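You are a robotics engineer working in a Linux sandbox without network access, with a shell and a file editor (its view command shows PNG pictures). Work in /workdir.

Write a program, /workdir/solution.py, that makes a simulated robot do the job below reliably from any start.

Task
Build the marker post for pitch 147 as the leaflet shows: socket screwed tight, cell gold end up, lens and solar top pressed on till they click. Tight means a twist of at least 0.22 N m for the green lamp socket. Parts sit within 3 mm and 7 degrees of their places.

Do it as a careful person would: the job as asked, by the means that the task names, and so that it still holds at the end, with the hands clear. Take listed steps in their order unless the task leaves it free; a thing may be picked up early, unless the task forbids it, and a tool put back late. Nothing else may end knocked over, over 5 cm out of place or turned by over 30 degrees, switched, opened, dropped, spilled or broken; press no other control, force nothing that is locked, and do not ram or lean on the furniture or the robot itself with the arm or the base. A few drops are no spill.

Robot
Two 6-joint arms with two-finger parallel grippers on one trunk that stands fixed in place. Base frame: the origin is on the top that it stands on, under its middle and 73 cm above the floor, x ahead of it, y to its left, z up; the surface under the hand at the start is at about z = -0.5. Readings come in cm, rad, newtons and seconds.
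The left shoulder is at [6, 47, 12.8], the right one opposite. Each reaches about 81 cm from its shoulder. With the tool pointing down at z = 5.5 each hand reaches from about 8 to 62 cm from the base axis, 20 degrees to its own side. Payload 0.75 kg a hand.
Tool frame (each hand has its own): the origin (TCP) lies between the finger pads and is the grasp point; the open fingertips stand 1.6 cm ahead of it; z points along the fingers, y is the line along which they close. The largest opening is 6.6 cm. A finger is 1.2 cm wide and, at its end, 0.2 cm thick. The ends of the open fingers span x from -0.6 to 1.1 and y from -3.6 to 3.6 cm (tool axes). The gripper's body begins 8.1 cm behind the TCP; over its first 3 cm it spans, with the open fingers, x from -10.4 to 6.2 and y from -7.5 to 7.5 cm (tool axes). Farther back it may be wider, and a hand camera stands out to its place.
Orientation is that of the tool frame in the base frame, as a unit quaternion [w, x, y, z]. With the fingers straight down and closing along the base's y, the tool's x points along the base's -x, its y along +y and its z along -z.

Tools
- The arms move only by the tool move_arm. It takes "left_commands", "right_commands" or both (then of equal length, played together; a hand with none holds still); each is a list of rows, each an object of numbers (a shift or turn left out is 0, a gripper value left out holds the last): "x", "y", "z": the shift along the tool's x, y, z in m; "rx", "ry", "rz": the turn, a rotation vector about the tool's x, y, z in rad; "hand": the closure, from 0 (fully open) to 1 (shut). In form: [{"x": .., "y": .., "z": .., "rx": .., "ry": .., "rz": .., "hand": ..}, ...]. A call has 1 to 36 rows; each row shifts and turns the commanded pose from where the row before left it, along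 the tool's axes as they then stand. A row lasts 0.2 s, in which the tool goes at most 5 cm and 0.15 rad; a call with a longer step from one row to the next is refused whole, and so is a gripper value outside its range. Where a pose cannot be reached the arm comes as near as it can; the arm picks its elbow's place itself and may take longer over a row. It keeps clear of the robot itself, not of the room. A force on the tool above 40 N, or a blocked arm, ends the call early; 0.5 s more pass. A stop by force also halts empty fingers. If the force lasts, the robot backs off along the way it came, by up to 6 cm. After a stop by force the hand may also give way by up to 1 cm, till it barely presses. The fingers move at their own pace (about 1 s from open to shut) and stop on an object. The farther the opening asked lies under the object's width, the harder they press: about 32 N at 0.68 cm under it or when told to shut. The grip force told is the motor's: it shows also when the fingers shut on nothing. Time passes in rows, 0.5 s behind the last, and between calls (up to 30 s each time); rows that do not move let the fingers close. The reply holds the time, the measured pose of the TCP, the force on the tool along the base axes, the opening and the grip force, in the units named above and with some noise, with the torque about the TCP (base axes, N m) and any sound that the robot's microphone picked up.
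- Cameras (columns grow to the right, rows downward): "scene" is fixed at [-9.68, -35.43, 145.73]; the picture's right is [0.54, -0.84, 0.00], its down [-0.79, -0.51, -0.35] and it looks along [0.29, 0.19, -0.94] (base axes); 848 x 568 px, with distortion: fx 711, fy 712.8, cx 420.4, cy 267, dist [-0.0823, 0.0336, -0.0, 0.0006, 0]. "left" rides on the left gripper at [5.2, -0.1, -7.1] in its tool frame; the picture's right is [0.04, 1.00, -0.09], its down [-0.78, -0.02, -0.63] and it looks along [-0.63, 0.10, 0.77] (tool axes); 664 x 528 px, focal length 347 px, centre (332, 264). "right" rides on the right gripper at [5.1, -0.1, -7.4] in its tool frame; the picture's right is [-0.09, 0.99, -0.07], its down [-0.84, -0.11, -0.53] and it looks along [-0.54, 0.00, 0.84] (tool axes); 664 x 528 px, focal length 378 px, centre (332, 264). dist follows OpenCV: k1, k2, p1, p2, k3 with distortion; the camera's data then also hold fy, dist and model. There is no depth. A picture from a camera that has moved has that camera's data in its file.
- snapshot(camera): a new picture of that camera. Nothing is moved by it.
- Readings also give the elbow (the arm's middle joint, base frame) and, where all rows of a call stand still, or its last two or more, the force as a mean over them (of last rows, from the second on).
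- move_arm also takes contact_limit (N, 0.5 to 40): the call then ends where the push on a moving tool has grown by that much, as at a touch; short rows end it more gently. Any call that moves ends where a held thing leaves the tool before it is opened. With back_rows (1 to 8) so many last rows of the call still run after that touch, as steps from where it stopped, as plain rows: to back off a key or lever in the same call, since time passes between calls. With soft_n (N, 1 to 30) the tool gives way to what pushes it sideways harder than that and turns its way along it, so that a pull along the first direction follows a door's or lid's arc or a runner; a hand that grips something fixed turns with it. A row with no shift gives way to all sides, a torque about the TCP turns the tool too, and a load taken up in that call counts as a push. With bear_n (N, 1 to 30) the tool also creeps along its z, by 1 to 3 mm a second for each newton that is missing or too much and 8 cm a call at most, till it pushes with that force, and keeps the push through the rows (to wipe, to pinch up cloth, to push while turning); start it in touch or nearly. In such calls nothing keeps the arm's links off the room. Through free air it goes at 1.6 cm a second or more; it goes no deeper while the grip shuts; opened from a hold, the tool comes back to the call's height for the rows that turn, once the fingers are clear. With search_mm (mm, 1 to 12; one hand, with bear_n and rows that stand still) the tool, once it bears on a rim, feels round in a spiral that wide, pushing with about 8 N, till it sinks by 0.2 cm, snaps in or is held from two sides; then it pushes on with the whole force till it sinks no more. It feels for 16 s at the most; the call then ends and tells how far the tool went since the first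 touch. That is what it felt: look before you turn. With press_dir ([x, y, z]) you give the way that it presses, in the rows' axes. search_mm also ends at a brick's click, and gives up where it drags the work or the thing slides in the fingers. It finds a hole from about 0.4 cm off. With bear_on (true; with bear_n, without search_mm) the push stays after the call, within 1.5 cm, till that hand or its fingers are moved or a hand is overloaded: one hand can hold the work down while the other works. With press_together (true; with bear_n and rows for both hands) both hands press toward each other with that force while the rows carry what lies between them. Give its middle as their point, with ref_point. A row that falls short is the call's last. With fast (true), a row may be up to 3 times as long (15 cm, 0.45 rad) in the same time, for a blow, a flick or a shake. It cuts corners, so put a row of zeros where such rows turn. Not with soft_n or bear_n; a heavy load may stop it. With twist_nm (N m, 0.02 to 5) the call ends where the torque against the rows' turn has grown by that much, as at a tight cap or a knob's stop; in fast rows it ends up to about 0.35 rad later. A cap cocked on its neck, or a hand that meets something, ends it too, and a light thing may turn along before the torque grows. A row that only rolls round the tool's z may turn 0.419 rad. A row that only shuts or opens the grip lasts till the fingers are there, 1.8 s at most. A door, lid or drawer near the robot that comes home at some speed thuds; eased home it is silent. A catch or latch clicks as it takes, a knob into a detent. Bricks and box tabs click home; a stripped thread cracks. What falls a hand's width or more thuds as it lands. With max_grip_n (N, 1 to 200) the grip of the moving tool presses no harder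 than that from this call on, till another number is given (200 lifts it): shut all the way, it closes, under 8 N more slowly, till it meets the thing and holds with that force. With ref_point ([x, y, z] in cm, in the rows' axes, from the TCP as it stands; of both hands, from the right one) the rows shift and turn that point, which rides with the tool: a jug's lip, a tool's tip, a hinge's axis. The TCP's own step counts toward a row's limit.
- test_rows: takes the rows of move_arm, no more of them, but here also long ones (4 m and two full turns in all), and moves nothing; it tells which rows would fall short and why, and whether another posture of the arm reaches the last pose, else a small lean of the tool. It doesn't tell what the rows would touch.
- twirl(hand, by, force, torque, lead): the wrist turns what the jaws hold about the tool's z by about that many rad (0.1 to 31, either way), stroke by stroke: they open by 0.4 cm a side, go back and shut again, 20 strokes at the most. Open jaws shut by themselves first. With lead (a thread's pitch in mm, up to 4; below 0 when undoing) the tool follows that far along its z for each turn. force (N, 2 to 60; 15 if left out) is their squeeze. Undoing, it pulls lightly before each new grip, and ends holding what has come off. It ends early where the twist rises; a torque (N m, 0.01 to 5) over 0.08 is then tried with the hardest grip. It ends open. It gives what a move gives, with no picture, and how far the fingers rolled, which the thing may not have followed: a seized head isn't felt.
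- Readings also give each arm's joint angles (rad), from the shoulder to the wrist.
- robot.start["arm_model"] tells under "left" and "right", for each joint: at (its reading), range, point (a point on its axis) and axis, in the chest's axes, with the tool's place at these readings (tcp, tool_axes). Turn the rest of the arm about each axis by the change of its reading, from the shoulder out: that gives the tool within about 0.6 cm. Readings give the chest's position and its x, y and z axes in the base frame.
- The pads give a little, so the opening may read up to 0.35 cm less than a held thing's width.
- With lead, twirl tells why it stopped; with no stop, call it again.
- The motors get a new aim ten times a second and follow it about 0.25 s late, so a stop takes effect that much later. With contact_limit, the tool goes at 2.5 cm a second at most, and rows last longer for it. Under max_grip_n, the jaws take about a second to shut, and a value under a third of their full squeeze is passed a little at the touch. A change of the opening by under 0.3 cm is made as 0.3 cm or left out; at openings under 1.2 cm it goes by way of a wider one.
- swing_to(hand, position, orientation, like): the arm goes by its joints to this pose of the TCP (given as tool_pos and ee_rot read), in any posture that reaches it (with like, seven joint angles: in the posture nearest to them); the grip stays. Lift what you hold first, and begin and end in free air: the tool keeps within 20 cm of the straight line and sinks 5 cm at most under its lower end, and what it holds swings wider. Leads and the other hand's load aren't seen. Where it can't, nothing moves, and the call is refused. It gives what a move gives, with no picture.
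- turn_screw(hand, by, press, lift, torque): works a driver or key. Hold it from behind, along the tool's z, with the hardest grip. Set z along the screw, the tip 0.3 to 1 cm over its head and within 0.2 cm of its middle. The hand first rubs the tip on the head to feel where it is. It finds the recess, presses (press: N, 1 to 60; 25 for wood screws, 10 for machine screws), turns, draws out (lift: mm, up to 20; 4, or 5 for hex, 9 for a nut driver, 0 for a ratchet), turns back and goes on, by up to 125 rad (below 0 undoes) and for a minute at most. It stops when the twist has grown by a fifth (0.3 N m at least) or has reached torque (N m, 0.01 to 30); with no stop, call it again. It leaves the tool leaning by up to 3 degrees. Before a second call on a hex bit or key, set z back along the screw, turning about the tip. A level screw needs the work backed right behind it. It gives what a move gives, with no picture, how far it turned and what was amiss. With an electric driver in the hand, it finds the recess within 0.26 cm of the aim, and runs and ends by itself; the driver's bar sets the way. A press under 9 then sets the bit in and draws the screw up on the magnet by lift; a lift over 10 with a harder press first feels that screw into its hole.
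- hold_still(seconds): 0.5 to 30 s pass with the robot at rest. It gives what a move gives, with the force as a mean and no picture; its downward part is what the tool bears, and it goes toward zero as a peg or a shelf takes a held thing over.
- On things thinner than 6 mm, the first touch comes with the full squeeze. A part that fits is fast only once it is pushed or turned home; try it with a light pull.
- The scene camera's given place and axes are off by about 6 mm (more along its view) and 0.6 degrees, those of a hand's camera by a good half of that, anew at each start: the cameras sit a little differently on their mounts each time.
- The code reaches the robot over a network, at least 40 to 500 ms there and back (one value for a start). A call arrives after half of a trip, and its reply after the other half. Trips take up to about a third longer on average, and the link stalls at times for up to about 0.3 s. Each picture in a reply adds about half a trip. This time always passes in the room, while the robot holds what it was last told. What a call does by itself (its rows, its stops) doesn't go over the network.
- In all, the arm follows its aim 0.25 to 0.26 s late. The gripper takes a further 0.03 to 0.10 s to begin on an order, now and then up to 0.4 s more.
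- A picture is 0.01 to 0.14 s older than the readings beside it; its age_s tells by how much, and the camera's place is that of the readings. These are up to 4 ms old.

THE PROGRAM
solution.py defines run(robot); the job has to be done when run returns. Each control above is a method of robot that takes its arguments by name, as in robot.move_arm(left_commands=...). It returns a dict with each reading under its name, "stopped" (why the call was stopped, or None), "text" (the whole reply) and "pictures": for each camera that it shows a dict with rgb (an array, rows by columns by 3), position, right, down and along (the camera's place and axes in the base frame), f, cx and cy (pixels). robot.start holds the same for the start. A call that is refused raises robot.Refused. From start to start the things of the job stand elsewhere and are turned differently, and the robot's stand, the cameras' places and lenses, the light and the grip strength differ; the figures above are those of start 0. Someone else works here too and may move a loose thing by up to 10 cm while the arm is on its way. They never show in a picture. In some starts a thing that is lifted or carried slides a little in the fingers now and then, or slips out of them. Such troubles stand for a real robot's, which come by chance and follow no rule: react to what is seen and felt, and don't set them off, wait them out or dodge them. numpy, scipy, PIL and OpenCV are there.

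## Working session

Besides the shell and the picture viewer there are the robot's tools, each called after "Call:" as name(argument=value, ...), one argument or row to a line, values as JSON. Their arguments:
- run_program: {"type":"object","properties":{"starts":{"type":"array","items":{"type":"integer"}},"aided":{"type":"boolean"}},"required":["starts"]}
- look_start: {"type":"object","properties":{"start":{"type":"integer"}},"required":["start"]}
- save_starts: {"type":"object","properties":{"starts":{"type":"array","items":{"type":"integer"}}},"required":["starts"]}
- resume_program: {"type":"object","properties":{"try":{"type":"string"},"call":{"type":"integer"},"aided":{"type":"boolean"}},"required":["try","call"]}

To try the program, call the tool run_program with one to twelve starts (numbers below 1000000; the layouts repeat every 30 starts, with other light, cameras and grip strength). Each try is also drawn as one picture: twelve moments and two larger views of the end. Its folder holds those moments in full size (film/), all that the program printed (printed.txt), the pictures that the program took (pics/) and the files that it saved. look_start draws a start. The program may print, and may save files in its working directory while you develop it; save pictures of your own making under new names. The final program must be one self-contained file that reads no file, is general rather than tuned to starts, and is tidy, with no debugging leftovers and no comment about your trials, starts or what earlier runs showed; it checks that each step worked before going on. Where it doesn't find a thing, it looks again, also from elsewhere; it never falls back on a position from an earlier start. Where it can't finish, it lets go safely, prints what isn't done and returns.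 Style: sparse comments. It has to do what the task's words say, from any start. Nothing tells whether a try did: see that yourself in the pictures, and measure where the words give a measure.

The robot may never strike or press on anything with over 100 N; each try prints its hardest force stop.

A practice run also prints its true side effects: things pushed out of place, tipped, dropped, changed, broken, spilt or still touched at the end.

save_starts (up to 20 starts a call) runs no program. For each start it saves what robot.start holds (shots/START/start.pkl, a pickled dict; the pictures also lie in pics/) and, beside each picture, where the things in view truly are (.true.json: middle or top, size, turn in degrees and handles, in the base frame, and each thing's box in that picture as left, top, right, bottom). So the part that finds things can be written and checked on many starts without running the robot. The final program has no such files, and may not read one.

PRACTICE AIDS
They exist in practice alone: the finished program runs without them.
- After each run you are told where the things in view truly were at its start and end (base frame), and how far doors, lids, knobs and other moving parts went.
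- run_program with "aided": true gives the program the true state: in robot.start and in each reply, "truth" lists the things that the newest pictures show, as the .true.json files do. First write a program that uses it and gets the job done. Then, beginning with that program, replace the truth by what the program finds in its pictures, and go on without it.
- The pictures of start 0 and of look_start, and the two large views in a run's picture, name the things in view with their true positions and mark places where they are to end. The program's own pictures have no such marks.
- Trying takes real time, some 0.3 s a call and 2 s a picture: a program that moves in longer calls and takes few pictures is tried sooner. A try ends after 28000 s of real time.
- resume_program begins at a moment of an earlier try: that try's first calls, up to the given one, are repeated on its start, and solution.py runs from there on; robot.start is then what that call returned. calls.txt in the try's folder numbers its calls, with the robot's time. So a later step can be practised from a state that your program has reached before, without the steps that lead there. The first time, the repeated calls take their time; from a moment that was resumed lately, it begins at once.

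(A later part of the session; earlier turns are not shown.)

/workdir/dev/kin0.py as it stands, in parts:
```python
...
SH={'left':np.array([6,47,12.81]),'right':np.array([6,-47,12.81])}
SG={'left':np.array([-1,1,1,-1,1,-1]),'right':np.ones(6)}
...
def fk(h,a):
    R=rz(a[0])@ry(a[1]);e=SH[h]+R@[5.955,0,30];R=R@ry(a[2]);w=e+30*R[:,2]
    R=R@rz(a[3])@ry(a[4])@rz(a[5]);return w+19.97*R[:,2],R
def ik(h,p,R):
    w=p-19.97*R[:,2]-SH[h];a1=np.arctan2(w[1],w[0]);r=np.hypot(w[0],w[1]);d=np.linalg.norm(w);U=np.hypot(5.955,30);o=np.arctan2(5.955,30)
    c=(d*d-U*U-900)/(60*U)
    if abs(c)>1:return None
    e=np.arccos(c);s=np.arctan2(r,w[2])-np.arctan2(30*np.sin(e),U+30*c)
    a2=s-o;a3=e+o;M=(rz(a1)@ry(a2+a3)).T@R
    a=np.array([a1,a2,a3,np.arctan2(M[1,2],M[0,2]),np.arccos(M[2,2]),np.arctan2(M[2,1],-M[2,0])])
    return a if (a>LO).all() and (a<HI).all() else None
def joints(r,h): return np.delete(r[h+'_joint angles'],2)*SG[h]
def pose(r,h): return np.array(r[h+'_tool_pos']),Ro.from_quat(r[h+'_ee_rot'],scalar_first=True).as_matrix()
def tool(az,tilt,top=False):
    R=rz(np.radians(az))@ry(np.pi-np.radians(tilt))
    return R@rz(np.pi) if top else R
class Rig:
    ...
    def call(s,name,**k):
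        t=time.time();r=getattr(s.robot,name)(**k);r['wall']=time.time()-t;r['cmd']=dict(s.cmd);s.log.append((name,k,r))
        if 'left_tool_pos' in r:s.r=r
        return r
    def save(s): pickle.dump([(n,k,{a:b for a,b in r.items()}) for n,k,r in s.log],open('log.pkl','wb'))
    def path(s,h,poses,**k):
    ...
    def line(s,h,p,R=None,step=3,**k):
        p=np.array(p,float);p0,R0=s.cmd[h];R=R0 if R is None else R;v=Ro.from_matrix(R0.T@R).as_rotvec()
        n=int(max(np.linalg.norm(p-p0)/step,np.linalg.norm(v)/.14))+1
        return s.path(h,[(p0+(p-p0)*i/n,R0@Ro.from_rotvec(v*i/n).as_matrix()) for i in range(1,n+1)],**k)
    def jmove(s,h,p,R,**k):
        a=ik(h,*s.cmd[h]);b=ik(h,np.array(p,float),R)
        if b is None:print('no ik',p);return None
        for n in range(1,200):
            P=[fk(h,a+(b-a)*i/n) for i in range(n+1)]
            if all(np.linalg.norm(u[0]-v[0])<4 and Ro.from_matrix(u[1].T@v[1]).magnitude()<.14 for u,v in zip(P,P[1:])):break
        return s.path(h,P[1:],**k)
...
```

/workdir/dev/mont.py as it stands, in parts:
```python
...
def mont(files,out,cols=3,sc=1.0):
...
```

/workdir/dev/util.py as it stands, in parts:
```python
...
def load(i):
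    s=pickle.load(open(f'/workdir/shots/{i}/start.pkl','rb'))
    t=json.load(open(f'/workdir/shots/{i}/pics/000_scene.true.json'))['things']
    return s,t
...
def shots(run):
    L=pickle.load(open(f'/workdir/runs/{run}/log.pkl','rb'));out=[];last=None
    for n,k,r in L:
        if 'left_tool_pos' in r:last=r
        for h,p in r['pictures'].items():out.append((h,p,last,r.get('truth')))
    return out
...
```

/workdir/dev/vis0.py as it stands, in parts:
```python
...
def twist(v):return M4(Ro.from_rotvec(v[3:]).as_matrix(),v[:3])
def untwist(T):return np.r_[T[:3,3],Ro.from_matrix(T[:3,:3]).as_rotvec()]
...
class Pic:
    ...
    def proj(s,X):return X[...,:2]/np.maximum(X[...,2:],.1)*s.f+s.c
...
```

View /tmp/m.png

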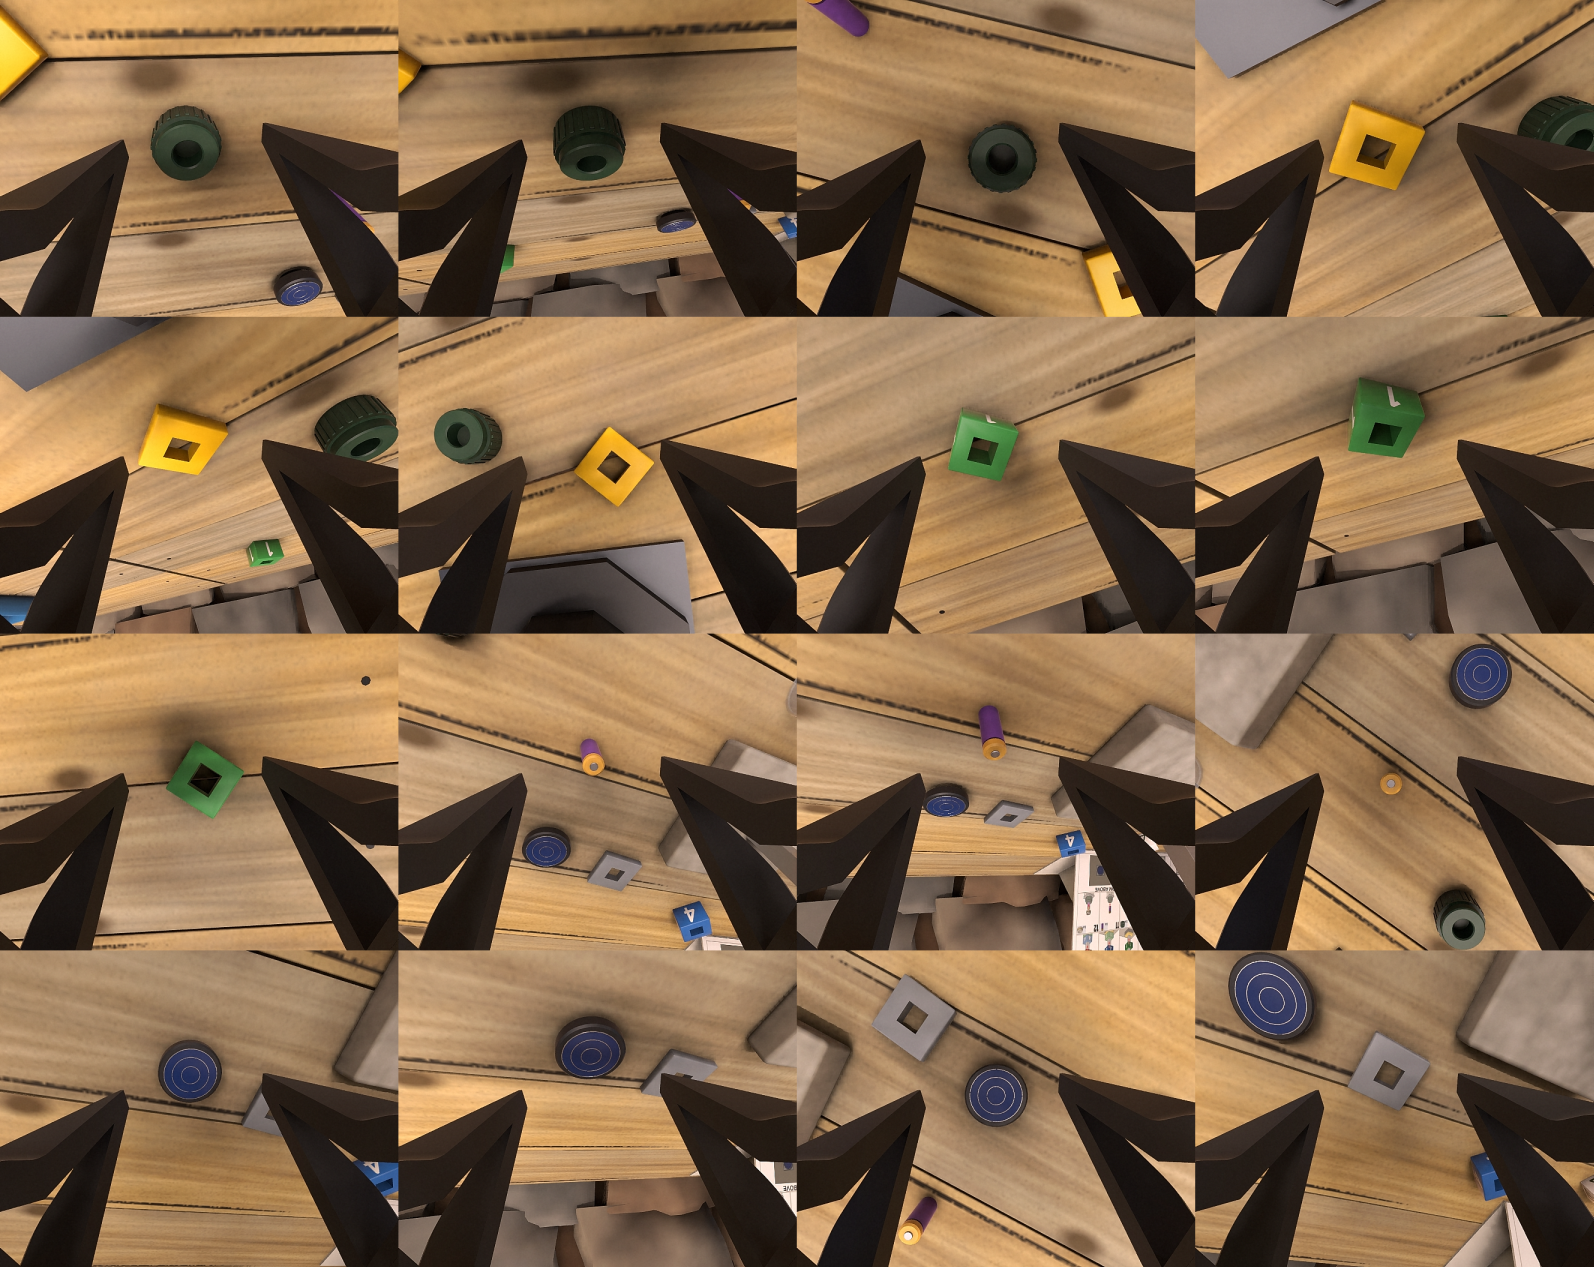

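View /tmp/m2.png

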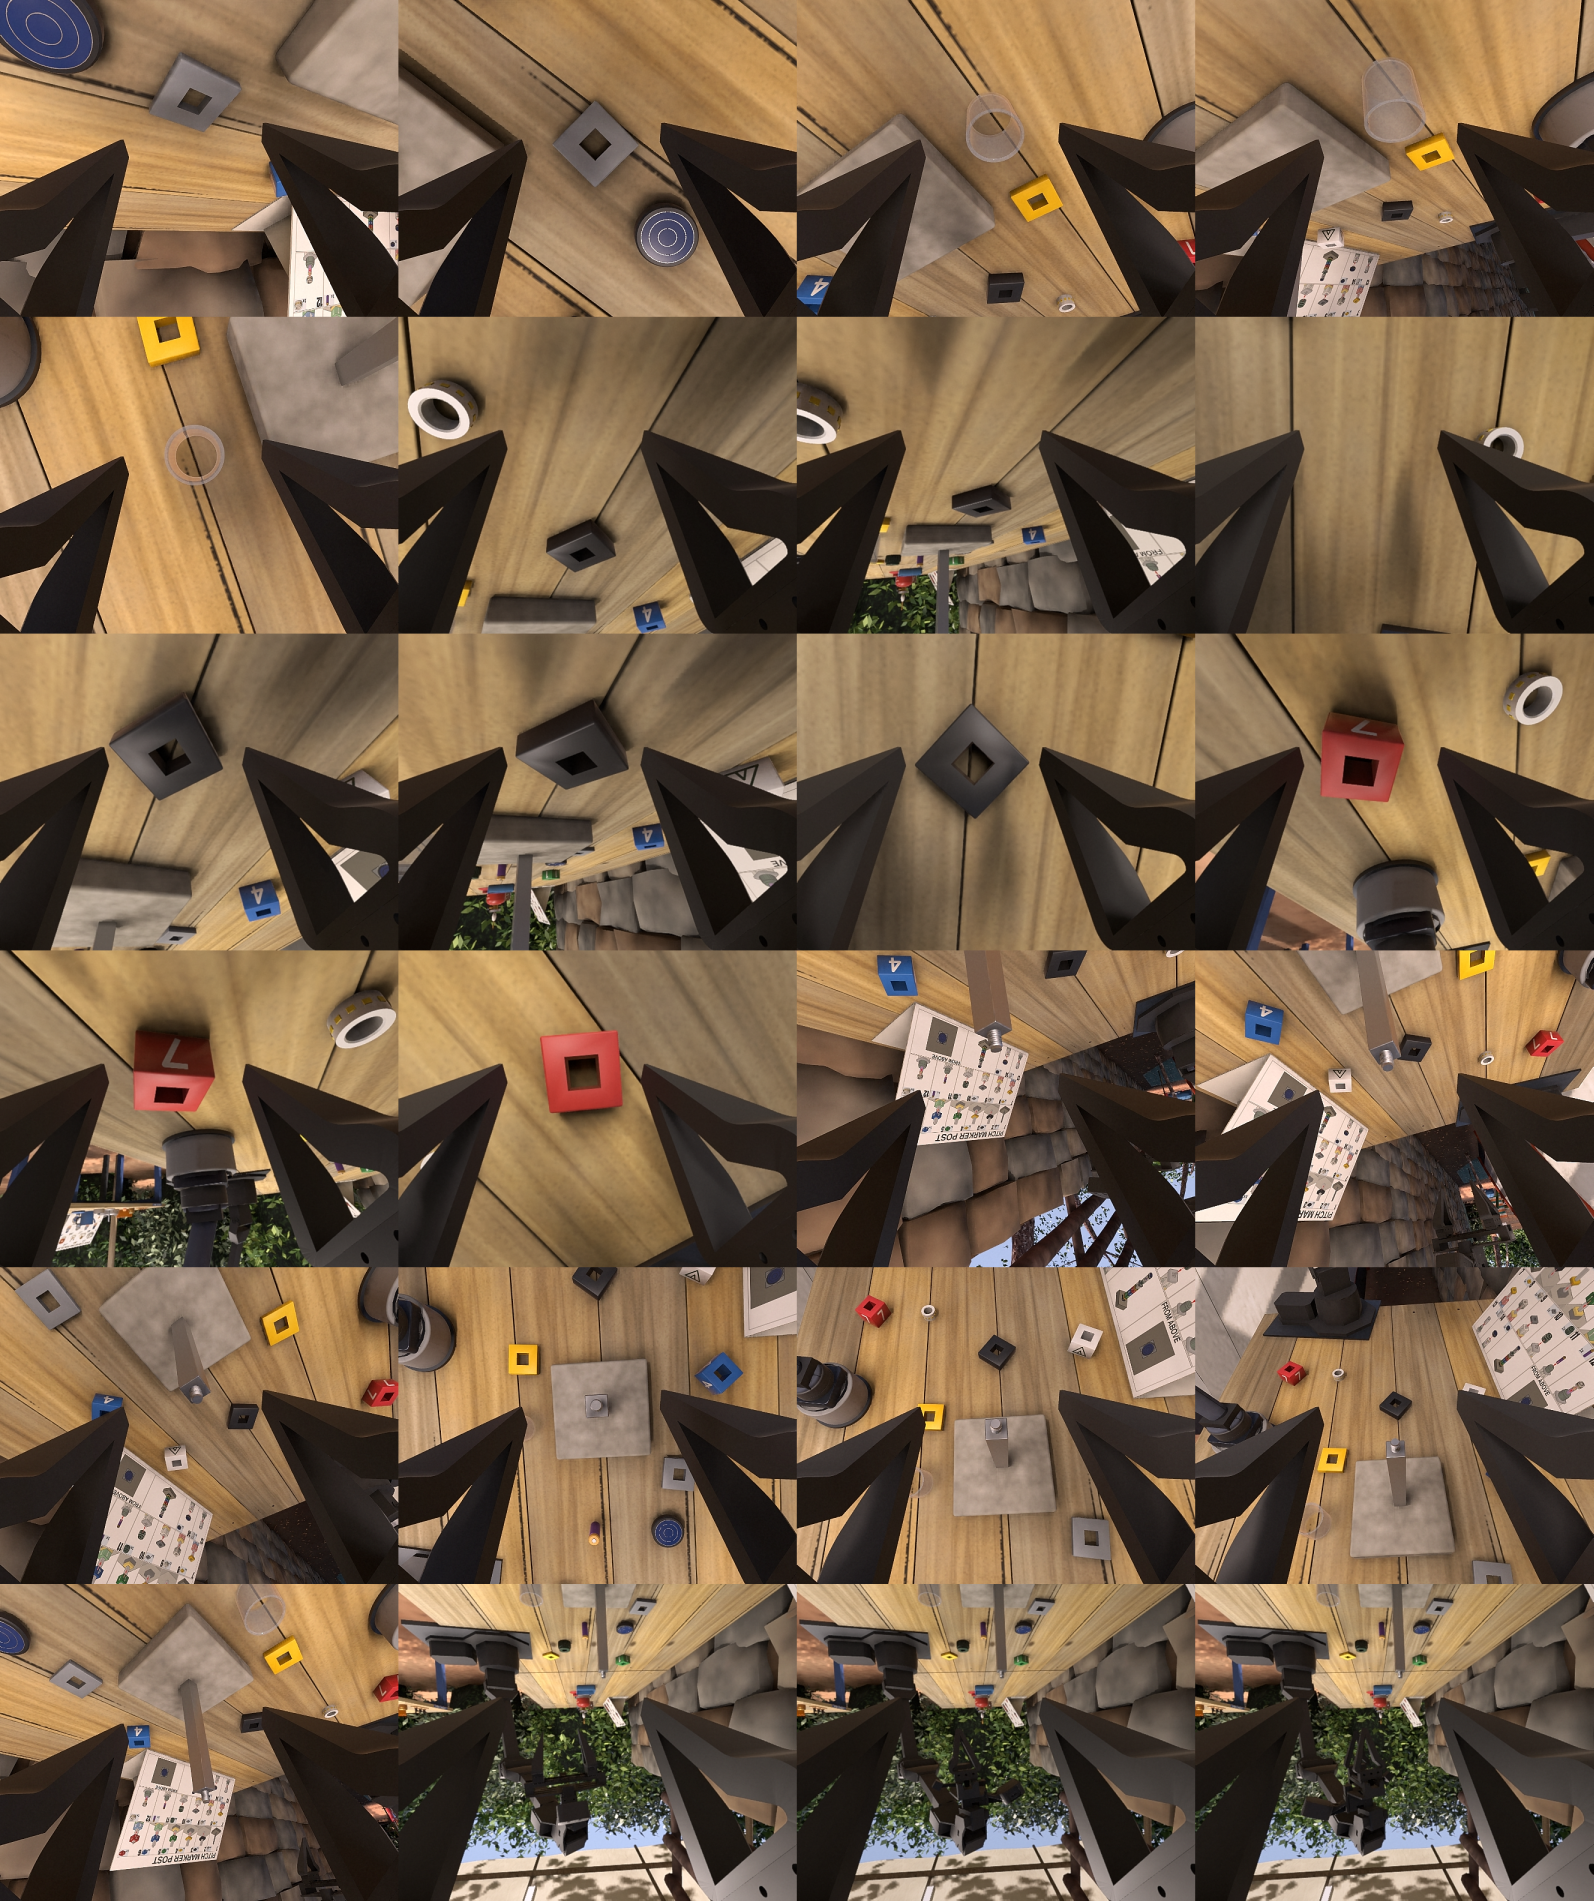

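```bash
cd /workdir; cat > dev/e4.py <<'E'
def run(robot):
    g=Rig(robot);h='right';rng=np.random.default_rng(0)
    def rd():
        a=joints(g.r,h);p,R=pose(g.r,h);return ik(h,p,fk(h,a)[1])
    def go(qs):
        Q=[ik(h,*g.cmd[h])]
        for q in qs:Q+=list(np.linspace(Q[-1],q,int(abs(q-Q[-1]).max()/.03)+2)[1:])
        return g.path(h,[fk(h,q) for q in Q[1:]])
    def sh(tag,q):print(tag,((rd()-q)*1000).round(1),(10*(pose(g.r,h)[0]-fk(h,q)[0])).round(1))
    try:
        g.line(h,g.cmd[h][0]+[-2,-4,5]);g.jmove(h,[33,-10,29],tool(92,42,True));q0=ik(h,*g.cmd[h])
        for k in range(4):
            go([q0+rng.normal(0,.01,6),q0-.04,q0-.04,q0-.04,q0-.02,q0,q0,q0]);sh('again',q0)
        for k in range(3):
            go([q0+rng.normal(0,.01,6),q0-.03,q0-.03]+list(np.linspace(q0-.03,q0,12)));sh('again slow',q0)
        for k in range(3):
            go([q0+rng.normal(0,.01,6),q0+.03,q0+.03]+list(np.linspace(q0+.03,q0,12)));sh('again slow +',q0)
        for k in range(3):
            g.call('hold_still',seconds=5);sh('creep',q0)
        for per in(1,2,3):
          for k in range(3):
            go([q0+rng.normal(0,.02,6)]*3)
            n=30//per;go([q0+(-1)**i*a for i,a in enumerate(np.linspace(.0149,.002,n)) for _ in range(per)]+[q0]);sh('dither%d'%per,q0)
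        for a in(6,9,12,15,18,22):
            for sg in(1,1,-1,-1):
                qa=rd();go([qa,qa+sg*a*.001,qa]);sh('pulse %d'%(sg*a),qa)
    finally:g.save()
E
cat dev/kin0.py dev/e4.py > solution.py
```

```text
(no output)
```

Call:
run_program(
  starts=[0],
  aided=true,
)

```text
start 0: the program ran to its end; ended at 165 s after 57 calls; force stops 0; side effects: none; picture: runs/007_start0/film.png
truly, at the start (base frame, cm): black post plinth middle [27.5, 12.4, 0.3], turned 151.0 degrees; yellow reflector band middle [23.8, -52.8, 0.0], turned 134.0 degrees; green number block middle [53.1, -51.2, 1.0], turned 152.0 degrees; blue number block middle [48.4, -1.0, 1.0], turned 140.0 degrees; red number block middle [0.8, 19.7, 1.0], turned -23.0 degrees; yellow reflector band middle [17.4, -1.8, 0.0], turned 5.0 degrees; white tent block middle [43.6, 15.7, 1.0], turned -110.0 degrees; grey cover plate middle [44.8, -17.5, 0.0], turned -88.0 degrees; purple lamp cell middle [32.2, -28.3, 1.8], turned 54.0 degrees; white light ring middle [20.5, 22.8, 0.2], turned -72.0 degrees; green lamp socket middle [27.8, -41.5, 0.9], turned 157.0 degrees; clear lamp lens middle [18.0, -13.1, 1.8], turned -77.0 degrees; black solar top middle [44.0, -27.0, 0.3], turned -76.0 degrees; marker post foot middle [30.9, -8.5, 10.0], turned -80.0 degrees; leaflet middle [57.8, 26.3, 11.9], turned -80.0 degrees
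truly, at the end (base frame, cm): black post plinth middle [27.5, 12.4, 0.3], turned 151.0 degrees; yellow reflector band middle [23.8, -52.8, 0.0], turned 134.0 degrees; green number block middle [53.1, -51.2, 1.0], turned 152.0 degrees; blue number block middle [48.4, -1.0, 1.0], turned 140.0 degrees; red number block middle [0.8, 19.7, 1.0], turned -23.0 degrees; yellow reflector band middle [17.4, -1.8, 0.0], turned 5.0 degrees; white tent block middle [43.6, 15.7, 1.0], turned -110.0 degrees; grey cover plate middle [44.8, -17.5, 0.0], turned -88.0 degrees; purple lamp cell middle [32.2, -28.3, 1.8], turned 54.0 degrees; white light ring middle [20.5, 22.8, 0.2], turned -72.0 degrees; green lamp socket middle [27.8, -41.5, 0.9], turned 157.0 degrees; clear lamp lens middle [18.0, -13.1, 1.8], turned -77.0 degrees; black solar top middle [44.0, -27.0, 0.3], turned -76.0 degrees; marker post foot middle [30.9, -8.5, 10.0], turned -80.0 degrees; leaflet middle [57.8, 26.3, 11.9], turned -80.0 degrees
 [ 1.2 -2.8  5.4]
again slow [ -4.3 -11.1   3.2   3.4  -1.7 -11.3] [-0.2 -2.1  4.2]
again slow [-3.7 -9.3 -4.  -0.9 -1.8 -9.5] [ 1.  -1.6  5.7]
again slow + [ 0.6 10.4 12.9  5.   2.5  0.2] [-1.3  0.4 -9.2]
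again slow + [ 4.4  8.8 16.9  3.6 -1.  -1.9] [-2.6  1.  -9.9]
again slow + [ 1.9  7.5 17.2  2.4  0.6 -5.8] [-2.  -0.1 -9.7]
creep [ 1.5  7.  17.7  3.  -0.9 -7.3] [-1.8 -0.1 -9.5]
creep [ 1.5  7.  17.7  3.  -0.9 -7.3] [-1.8 -0.1 -9.5]
creep [ 1.5  7.  17.7  3.  -0.9 -7.3] [-1.8 -0.1 -9.5]
dither1 [ -2.   -6.2  11.9   4.2  -3.5 -12.8] [-1.1 -1.5 -1.1]
dither1 [-0.6  3.9  9.7  3.3 -4.5 -6. ] [ 0.1  0.1 -4.8]
dither1 [-0.4  0.1  6.4  5.7 -2.9 -8.5] [-0.6  0.2 -1.7]
dither2 [ 1.1 -0.8 11.8  4.2 -5.8 -7.9] [-1.2  0.1 -3.3]
dither2 [-0.1  2.9  5.3  3.7 -3.4 -7.1] [ 0.   0.5 -2.7]
dither2 [ 3.3 -0.   9.4  0.8 -4.6 -8.8] [-1.5  0.5 -3.2]
dither3 [ -1.1  -4.2  18.    6.5  -6.4 -13.6] [-1.6 -1.1 -3.9]
dither3 [  2.   -1.7  16.    4.7  -5.5 -12.1] [-2.2 -0.1 -4.5]
dither3 [ 0.3  1.5  7.   3.4 -1.3 -8.9] [-0.8  0.1 -2.9]
pulse 6 [ 1.2  1.2  5.1  2.1 -1.  -7.3] [-0.9  0.3 -2.2]
pulse 6 [ 1.8 -1.3  4.7  4.7 -1.9 -5.6] [-1.5  0.6 -0.6]
pulse -6 [ -3.2  -0.1   4.3   0.8  -4.6 -13.4] [ 1.4 -0.8 -1.2]
pulse -6 [ -3.7   0.3   3.    3.8  -1.2 -11.5] [ 0.9 -0.7 -0.8]
pulse 9 [ 4.9  0.5  8.3  3.   0.2 -4. ] [-3.   0.9 -3.1]
pulse 9 [ 0.9  0.3  6.4  6.8  1.3 -5. ] [-1.9  0.3 -1.9]
pulse -9 [ -3.8   0.    0.1   3.   -2.2 -11. ] [ 1.5 -0.5  0.4]
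pulse -9 [-1.2 -0.3 -0.5  1.9 -1.2 -7.7] [ 0.5 -0.   0.6]
pulse 12 [ 5.2 -0.4  7.1  4.2 -1.1 -2.9] [-3.   1.2 -2. ]
pulse 12 [ 5.5  0.1  6.5  5.4  1.2 -7.1] [-3.5  1.3 -2. ]
pulse -12 [ -2.6   0.7   3.    4.1  -6.4 -10.3] [ 1.4  0.1 -0.6]
pulse -12 [ -1.4  -1.2   7.3   6.8  -6.9 -11.4] [ 0.1  0.1 -1.1]
pulse 15 [ 3.   0.2 13.   4.8  3.6 -3.5] [-3.7 -0.3 -4.7]
pulse 15 [ 3.8 -0.4 14.2  7.  -4.7 -5. ] [-3.   0.6 -4.1]
pulse -15 [ -3.9  -2.3   5.    3.5 -10.4 -13.1] [ 2.1 -0.5  0.1]
pulse -15 [ -3.9  -2.9   3.2   4.1  -6.9 -11.3] [ 1.6 -0.6  0.9]
pulse 18 [ 2.8  1.  14.5  9.6  1.3 -8.2] [-3.8  0.2 -4.9]
pulse 18 [ 4.7  1.   9.6  6.2  6.2 -3.7] [-4.5  0.4 -3.6]
pulse -18 [ -4.2  -4.4   6.6   4.9  -4.1 -13.4] [ 0.6 -1.3  0.2]
pulse -18 [ -5.2  -5.9   4.2   5.5  -5.9 -10.1] [ 1.4 -1.2  1.9]
pulse 22 [ -3.    0.6  25.2  14.2   2.8 -14.7] [-3.8 -2.2 -8.1]
pulse 22 [ -2.7  -0.8  19.5  16.    2.3 -16.3] [-3.4 -1.4 -5. ]
pulse -22 [ -6.   -5.4   1.6   5.   -2.8 -14.3] [ 1.6 -1.3  2.4]
pulse -22 [ -2.6  -4.7   4.1   3.2  -5.5 -11.4] [ 0.7 -0.7  1.1]
```

```bash
cd /workdir; head -12 runs/007_start0/printed.txt; cat > dev/cal.py <<'E'
from dev.ba import *
Dt,dim=pickle.load(open('dev/ba.pkl','rb'));out={}
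for run in list(Dt)[:3]:
    for h in SG:
        W=[v for v in Dt[run][0] if v['h']==h and np.sqrt(np.diag(inv(v['H'])))[:3].max()<.1 and v['q']>.4];Q,X=qs(W,h)
        L=[np.linalg.cholesky(inv(inv(v['H'])*2+np.diag([.02**2]*3+[.0003**2]*3))).T for v in W]
        def res(x):return np.array([untwist(inv(v['T'])@twist(x[12:])@FK(h,q+x[:6])@X@twist(x[6:12])) for v,q in zip(W,Q)])
        o=least_squares(lambda x:np.r_[np.einsum('nij,nj->ni',L,res(x)).ravel(),x/np.r_[[.03]*6,.3,.3,1,[.005]*3,1,1,1,[.01]*3]],np.zeros(18),loss='soft_l1');x=o.x
        out[run,h]=dict(B=twist(x[12:]),d=x[:6],X0=X,X=X@twist(x[6:12]))
        print(run,h,np.degrees(x[:6]).round(1),x[6:9].round(2),np.degrees(x[9:12]).round(2),x[12:15].round(2),np.degrees(x[15:]).round(2),X[:3,3],out[run,h]['X'][:3,3])
pickle.dump(out,open('dev/cal.pkl','wb'))
S=shots('005_start0');ims=[]
for h,c,r,t in S[-6:]:
    L,R=out['005_start0','left'],out['005_start0','right']
    Tc=L['B']@FK('left',joints(r,'left')+L['d'])@L['X'];Tt=R['B']@FK('right',joints(r,'right')+R['d']);pic=Pic(c);k=3
    im=cv2.resize((255*(c['rgb'][...,::-1]/255)**.55).astype('uint8'),None,fx=k,fy=k,interpolation=cv2.INTER_CUBIC)
    pr=lambda p:tuple(((pic.proj(app(inv(Tc)@Tt,np.array(p,float)))+.5)*k).astype(int))
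    for x in range(-10,11,5):
        for z in range(-20,1,5):cv2.circle(im,pr([x,0,z]),3,(0,0,255) if x>0 else (255,255,0),-1)
    u,v=pr([-1,0,-10]);ims.append(cv2.getRectSubPix(im,(800,800),(int(u),int(v))));print(app(inv(Tt),Tc[:3,3]))
mont(ims,'/tmp/m.png',3,.75)
E
python3 dev/cal.py; python3 -c "import cv2,scipy,numpy;print(cv2.__version__,scipy.__version__,numpy.__version__)"
```

```text
again [ -2.3 -11.9   0.4  -1.6  -1.3   0.9] [-0.3 -2.   5.1]
again [ -4.9 -13.9   4.    3.4  -9.5 -10.3] [ 0.9 -2.   5.7]
again [ -6.1 -13.   -1.1   5.7  -2.6  -8.9] [ 0.6 -2.1  7. ]
again [ -3.3 -17.6  12.5   4.2 -12.  -10. ] [-0.7 -2.4  4.3]
again slow [ -7.8 -11.3   0.3   3.9  -1.1 -12.2] [ 1.2 -2.8  5.4]
again slow [ -4.3 -11.1   3.2   3.4  -1.7 -11.3] [-0.2 -2.1  4.2]
again slow [-3.7 -9.3 -4.  -0.9 -1.8 -9.5] [ 1.  -1.6  5.7]
again slow + [ 0.6 10.4 12.9  5.   2.5  0.2] [-1.3  0.4 -9.2]
again slow + [ 4.4  8.8 16.9  3.6 -1.  -1.9] [-2.6  1.  -9.9]
again slow + [ 1.9  7.5 17.2  2.4  0.6 -5.8] [-2.  -0.1 -9.7]
creep [ 1.5  7.  17.7  3.  -0.9 -7.3] [-1.8 -0.1 -9.5]
creep [ 1.5  7.  17.7  3.  -0.9 -7.3] [-1.8 -0.1 -9.5]
005_start0 left [-0.5 -0.2  0.1  1.9  0.5 -0.1] [ 0.08  0.02 -0.37] [0.26 0.06 0.06] [ 0.08 -0.14 -0.14] [ 0.13  0.21 -0.08] [ 5.115 -0.034 -7.055] [ 5.333  0.014 -7.365]
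005_start0 right [-0.6 -0.3 -0.6  1.9  3.5 -2.2] [ 0.14  0.06 -0.75] [-0.03  0.14  0.02] [ 0.75 -0.21  0.04] [0.09 0.58 0.09] [ 5.156 -0.063 -7.354] [ 5.495  0.063 -8.029]
005_start2 left [-0.5 -0.3 -0.1  2.   0.6  2.8] [ 0.2  -0.14 -1.49] [-0.12 -0.02  0.02] [ 0.02 -0.19 -0.08] [ 0.03  0.3  -0.07] [ 4.722  0.082 -6.761] [ 5.641  0.152 -7.962]
005_start2 right [ 0.2  0.1 -0.6 -0.7  0.1 -1.3] [-0.19  0.13 -0.15] [ 0.13 -0.15 -0.12] [-0.28  0.09 -0.15] [-0.19  0.21 -0.05] [ 5.335  0.113 -6.968] [ 5.304 -0.08  -7.164]
005_start5 left [ 0.7  0.1  0.1 -2.3  0.4 -2.1] [-0.    0.17 -0.21] [-0.28  0.09  0.01] [0.19 0.12 0.06] [-0.11 -0.01  0.03] [ 5.155 -0.154 -7.007] [ 5.145 -0.17  -7.276]
005_start5 right [ 0.5 -0.5 -0.2 -1.9  0.9 -0.3] [0.25 0.03 0.21] [-0.09  0.04  0.  ] [-0.05  0.15 -0.15] [-0.11  0.67  0.05] [ 5.357  0.203 -7.273] [ 5.221  0.442 -7.095]
[-31.485   0.087 -19.775]
[  0.094  31.283 -19.648]
[-23.645  -0.092  13.704]
[ 0.218 23.808 13.807]
[  0.159 -22.647  14.635]
[22.25   4.004 14.685]
4.12.0 1.16.1 2.3.5
```

View /tmp/m.png

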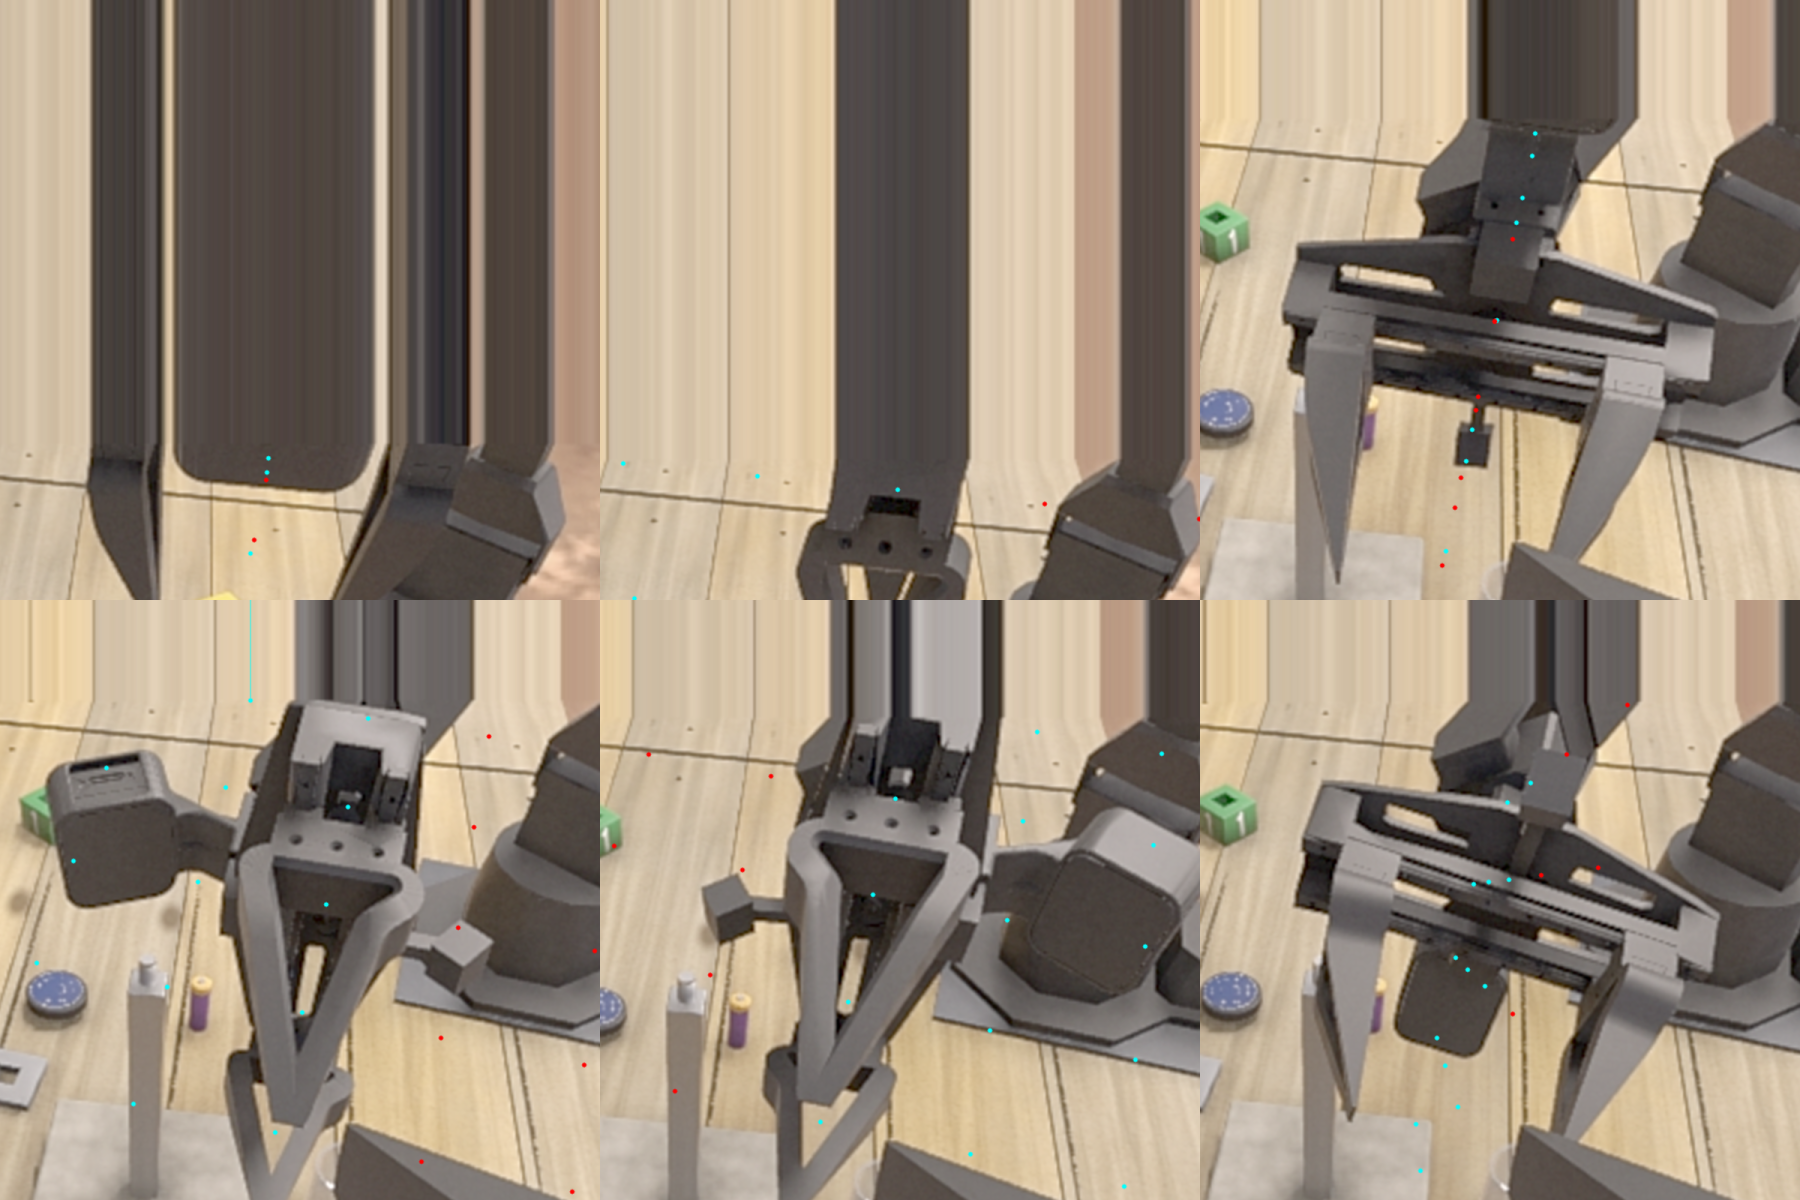

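```bash
cd /workdir; python3 - <<'E'
from dev.util import *
for i in range(0,40,3):
    s,t=load(i);print(i,s['left_ee_rot'],s['right_ee_rot'],s['left_tool_pos'],s['right_tool_pos'])
c=s['pictures']['left'];print({k:v for k,v in c.items() if k!='rgb'})
E
cat > dev/e5.py <<'E'
def run(robot):
    g=Rig(robot);h='right';rng=np.random.default_rng(0)
    def rd():
        a=joints(g.r,h);p,R=pose(g.r,h);return ik(h,p,fk(h,a)[1])
    try:
        for k in SH:
            v=g.cmd[k][0]-SH[k];v[2]=0;v/=np.linalg.norm(v);g.line(k,g.cmd[k][0]-5*v+[0,0,8])
        g.jmove('left',[26,30,34],tool(0,0))
        g.jmove(h,[33,-18,33],tool(92,42,True));q0=ik(h,*g.cmd[h]);q=q0.copy()
        g.call('hold_still',seconds=.5)
        for n in(1,4):
          for k in range(150):
            q1=q0+.9*(q-q0)+rng.normal(0,1,6)*[.004,.007,.007,.004,.004,.004]*(k%10!=9)*(rng.random(6)<.8)
            g.path(h,[fk(h,x) for x in np.linspace(q,q1,n+1)[1:]]);q=q1
        g.call('hold_still',seconds=.5)
        g.jmove(h,[30,-12,30],tool(0,0))
        R=tool(-90,55);g.jmove('left',np.array([32,20,39])-R@[5.2,0,-7.2],R);g.call('hold_still',seconds=.5);g.call('snapshot',camera='left')
        g.jmove(h,[30,-12,30],tool(-90,0));g.call('hold_still',seconds=.5);g.call('snapshot',camera='left')
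    finally:g.save()
E
cat dev/kin0.py dev/e5.py > solution.py
```

```text
0 [-0.006, 0.002, 1.0, 0.005] [-0.005, -0.002, 1.0, -0.007] [35.99, 21.16, 22.24] [33.84, -9.78, 22.11]
3 [-0.005, 0.003, 1.0, 0.007] [-0.006, -0.003, 1.0, -0.004] [34.6, 6.5, 22.31] [35.93, -21.04, 22.42]
6 [-0.006, 0.003, 1.0, 0.006] [-0.005, -0.002, 1.0, -0.007] [34.3, 7.93, 25.19] [29.1, -20.05, 28.63]
9 [-0.005, 0.002, 1.0, 0.005] [-0.005, -0.003, 1.0, -0.007] [31.31, 16.18, 22.34] [32.18, -14.35, 22.29]
12 [-0.005, 0.002, 1.0, 0.008] [-0.006, -0.003, 1.0, -0.005] [32.68, 13.18, 22.16] [32.58, -13.44, 22.24]
15 [-0.004, 0.003, 1.0, 0.008] [-0.004, -0.002, 1.0, -0.005] [27.9, 7.14, 26.59] [29.62, -19.23, 29.49]
18 [-0.005, 0.003, 1.0, 0.007] [-0.004, -0.003, 1.0, -0.006] [34.06, 9.2, 22.65] [32.17, -14.35, 26.99]
21 [-0.005, 0.003, 1.0, 0.007] [-0.006, -0.003, 1.0, -0.005] [33.87, 9.8, 25.53] [36.6, -19.89, 22.45]
24 [-0.006, 0.002, 1.0, 0.005] [-0.005, -0.003, 1.0, -0.007] [34.8, 23.11, 24.85] [34.56, -7.06, 21.92]
27 [-0.004, 0.002, 1.0, 0.006] [-0.004, -0.002, 1.0, -0.007] [30.27, 18.29, 29.91] [27.88, -7.44, 26.58]
30 [-0.006, 0.003, 1.0, 0.006] [-0.006, -0.003, 1.0, -0.006] [36.26, 20.7, 22.23] [33.09, -12.08, 22.13]
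33 [-0.005, 0.003, 1.0, 0.007] [-0.005, -0.002, 1.0, -0.005] [34.71, 5.76, 22.28] [29.18, -19.89, 29.86]
36 [-0.005, 0.003, 1.0, 0.005] [-0.004, -0.002, 1.0, -0.006] [33.41, 11.05, 22.18] [28.4, -21.04, 28.5]
39 [-0.005, 0.002, 1.0, 0.006] [-0.005, -0.003, 1.0, -0.006] [32.05, 14.6, 22.33] [32.23, -14.31, 26.79]
{'position': array([26.72, 14.2 , 29.44]), 'right': array([0.011, 0.999, 0.041]), 'down': array([ 0.864, -0.03 ,  0.502]), 'along': array([ 0.503,  0.03 , -0.864]), 'f': 337.6, 'cx': 332.0, 'cy': 264.0, 'age_s': 0.016}
```

Call:
run_program(
  starts=[0,5],
  aided=true,
)

```text
start 0: the program ran to its end; ended at 393 s after 313 calls; force stops 0; side effects: none; picture: runs/008_start0/film.png
truly, at the start (base frame, cm): black post plinth middle [27.5, 12.4, 0.3], turned 151.0 degrees; yellow reflector band middle [23.8, -52.8, 0.0], turned 134.0 degrees; green number block middle [53.1, -51.2, 1.0], turned 152.0 degrees; blue number block middle [48.4, -1.0, 1.0], turned 140.0 degrees; red number block middle [0.8, 19.7, 1.0], turned -23.0 degrees; yellow reflector band middle [17.4, -1.8, 0.0], turned 5.0 degrees; white tent block middle [43.6, 15.7, 1.0], turned -110.0 degrees; grey cover plate middle [44.8, -17.5, 0.0], turned -88.0 degrees; purple lamp cell middle [32.2, -28.3, 1.8], turned 54.0 degrees; white light ring middle [20.5, 22.8, 0.2], turned -72.0 degrees; green lamp socket middle [27.8, -41.5, 0.9], turned 157.0 degrees; clear lamp lens middle [18.0, -13.1, 1.8], turned -77.0 degrees; black solar top middle [44.0, -27.0, 0.3], turned -76.0 degrees; marker post foot middle [30.9, -8.5, 10.0], turned -80.0 degrees; leaflet middle [57.8, 26.3, 11.9], turned -80.0 degrees
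truly, at the end (base frame, cm): black post plinth middle [27.5, 12.4, 0.3], turned 151.0 degrees; yellow reflector band middle [23.8, -52.8, 0.0], turned 134.0 degrees; green number block middle [53.1, -51.2, 1.0], turned 152.0 degrees; red number block middle [0.8, 19.7, 1.0], turned -23.0 degrees; yellow reflector band middle [17.4, -1.8, 0.0], turned 5.0 degrees; white tent block middle [43.6, 15.7, 1.0], turned -110.0 degrees; grey cover plate middle [44.8, -17.5, 0.0], turned -88.0 degrees; purple lamp cell middle [32.2, -28.3, 1.8], turned 54.0 degrees; white light ring middle [20.5, 22.8, 0.2], turned -72.0 degrees; green lamp socket middle [27.8, -41.5, 0.9], turned 157.0 degrees; clear lamp lens middle [18.0, -13.1, 1.8], turned -77.0 degrees; black solar top middle [44.0, -27.0, 0.3], turned -76.0 degrees; marker post foot middle [30.9, -8.5, 10.0], turned -80.0 degrees; leaflet middle [57.8, 26.3, 11.9], turned -80.0 degrees

start 5: the program crashed; ended at 5 s after 3 calls; force stops 0; side effects: none; picture: runs/008_start5/film.png
truly, at the start (base frame, cm): black post plinth middle [32.7, -21.3, 0.2], turned -62.0 degrees; yellow reflector band middle [18.4, -10.6, -0.1], turned 100.0 degrees; green number block middle [43.3, 18.4, 1.0], turned 57.0 degrees; blue number block middle [33.0, 19.4, 1.0], turned 177.0 degrees; red number block middle [58.2, -9.5, 1.0], turned -30.0 degrees; yellow reflector band middle [11.8, 8.7, -0.1], turned 95.0 degrees; white tent block middle [35.9, -36.8, 1.0], turned 23.0 degrees; grey cover plate middle [20.3, 41.2, -0.2], turned 131.0 degrees; purple lamp cell middle [27.7, -39.4, 1.8], turned 79.0 degrees; white light ring middle [48.5, -42.4, 0.1], turned 135.0 degrees; green lamp socket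 middle [46.8, 0.0, 0.9], turned 125.0 degrees; clear lamp lens middle [18.1, 21.0, 1.9], turned 134.0 degrees; black solar top middle [28.2, 36.8, 0.2], turned 83.0 degrees; marker post foot middle [33.8, -4.2, 10.9], turned -84.0 degrees; leaflet middle [61.2, 26.2, 12.8], turned -83.0 degrees
truly, at the end (base frame, cm): black post plinth middle [32.7, -21.3, 0.2], turned -62.0 degrees; yellow reflector band middle [18.4, -10.6, -0.1], turned 100.0 degrees; green number block middle [43.3, 18.4, 1.0], turned 57.0 degrees; blue number block middle [33.0, 19.4, 1.0], turned 177.0 degrees; red number block middle [58.2, -9.5, 1.0], turned -30.0 degrees; yellow reflector band middle [11.8, 8.7, -0.1], turned 95.0 degrees; white tent block middle [35.9, -36.8, 1.0], turned 23.0 degrees; grey cover plate middle [20.3, 41.2, -0.2], turned 131.0 degrees; purple lamp cell middle [27.7, -39.4, 1.8], turned 79.0 degrees; white light ring middle [48.5, -42.4, 0.1], turned 135.0 degrees; green lamp socket middle [46.8, 0.0, 0.9], turned 125.0 degrees; black solar top middle [28.2, 36.8, 0.2], turned 83.0 degrees; leaflet middle [61.2, 26.2, 12.8], turned -83.0 degrees
Traceback (most recent call last):
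  File "solution.py", line 66, in run
    g.jmove(h,[33,-18,33],tool(92,42,True));q0=ik(h,*g.cmd[h]);q=q0.copy()
    ~~~~~~~^^^^^^^^^^^^^^^^^^^^^^^^^^^^^^^^
  File "solution.py", line 52, in jmove
    P=[fk(h,a+(b-a)*i/n) for i in range(n+1)]
               ~^~
TypeError: unsupported operand type(s) for -: 'float' and 'NoneType'
```

```bash
cd /workdir; cat > /tmp/a.py <<'E'
from dev.ba import *
from dev.kin0 import pose
L=pickle.load(open('runs/008_start0/log.pkl','rb'));h='right'
hs=[i for i,l in enumerate(L) if l[0]=='hold_still'];R=[l[2] for l in L[hs[0]:hs[1]]]
Q=np.array([ik(h,pose(r,h)[0],fk(h,joints(r,h))[1]) for r in R])*1000;C=np.array([ik(h,*r['cmd'][h]) for r in R])*1000;J=np.array([joints(r,h) for r in R])*1000
im=np.full((1200,1800,3),255,'uint8')
for j in range(6):
    for A,c in((C,(255,0,0)),(J,(0,180,0)),(Q,(0,0,255))):
        cv2.polylines(im,[np.c_[np.arange(120)*15,100+200*j-4*(A[90:210,j]-A[:,j].mean())].astype(int)],False,c,1,cv2.LINE_AA)
cv2.imwrite('/tmp/m.png',im)
print((Q-J).std(0));print(np.diff(Q,axis=0)[9::10].round(1)[::3]);print([r['chest position'] for r in R[::60]],R[5]['chest axes'],R[50]['chest axes'])
out=pickle.load(open('dev/cal.pkl','rb'));ims=[]
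for h,c,r,t in shots('008_start0')[-2:]:
    L,R=out['005_start0','left'],out['005_start0','right']
    Tc=L['B']@FK('left',joints(r,'left')+L['d'])@L['X'];Tt=R['B']@FK('right',joints(r,'right')+R['d']);pic=Pic(c);k=3
    im=cv2.resize((255*(c['rgb'][...,::-1]/255)**.55).astype('uint8'),None,fx=k,fy=k,interpolation=cv2.INTER_CUBIC)
    pr=lambda p:tuple(((pic.proj(app(inv(Tc)@Tt,np.array(p,float)))+.5)*k).astype(int))
    for x in range(-10,11,1):
        for z in range(-24,3,1):cv2.circle(im,pr([x,0,z] if not ims else [0,x,z]),3 if x%5==0 and z%5==0 else 1,(0,0,255) if x>0 else (255,255,0),-1)
    u,v=pr([-1,0,-10]);ims.append(cv2.getRectSubPix(im,(900,1100),(int(u),int(v))));print(app(inv(Tt),Tc[:3,3]))
mont(ims,'/tmp/m2.png',2,1)
E
python3 /tmp/a.py
```

```text
[0.814 0.71  1.353 0.276 0.981 0.955]
[[-0.1 -0.8 -1.6 -0.9 -0.4  1.6]
 [-0.8 -0.6  1.  -0.  -0.4 -0.1]
 [ 0.5  1.3  1.2 -0.6  0.3  0.1]
 [-1.3 -0.4  0.6  2.8 -0.6  0.4]
 [ 1.3  0.5 -4.8 -2.   1.4  2.2]
 [-0.1 -1.4  1.2  0.2 -1.4 -4.2]
 [ 1.8  1.3 -1.7  0.6 -0.4 -1.6]
 [ 0.   0.   0.   0.   0.   1. ]
 [ 0.   0.   0.   0.   0.   0. ]
 [ 0.   0.   0.   0.   0.   0. ]]
[[-0.0, -0.01, 12.82], [-0.0, -0.01, 12.82], [-0.0, -0.01, 12.82], [-0.0, -0.01, 12.82], [-0.0, -0.01, 12.82], [-0.0, -0.01, 12.82]] [[1.0, 0.0, 0.0], [0.0, 1.0, 0.0], [0.0, 0.0, 1.0]] [[1.0, 0.0, 0.0], [0.0, 1.0, 0.0], [0.0, 0.0, 1.0]]
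[-2.658 33.522 -9.082]
[33.493  2.776 -8.913]
```

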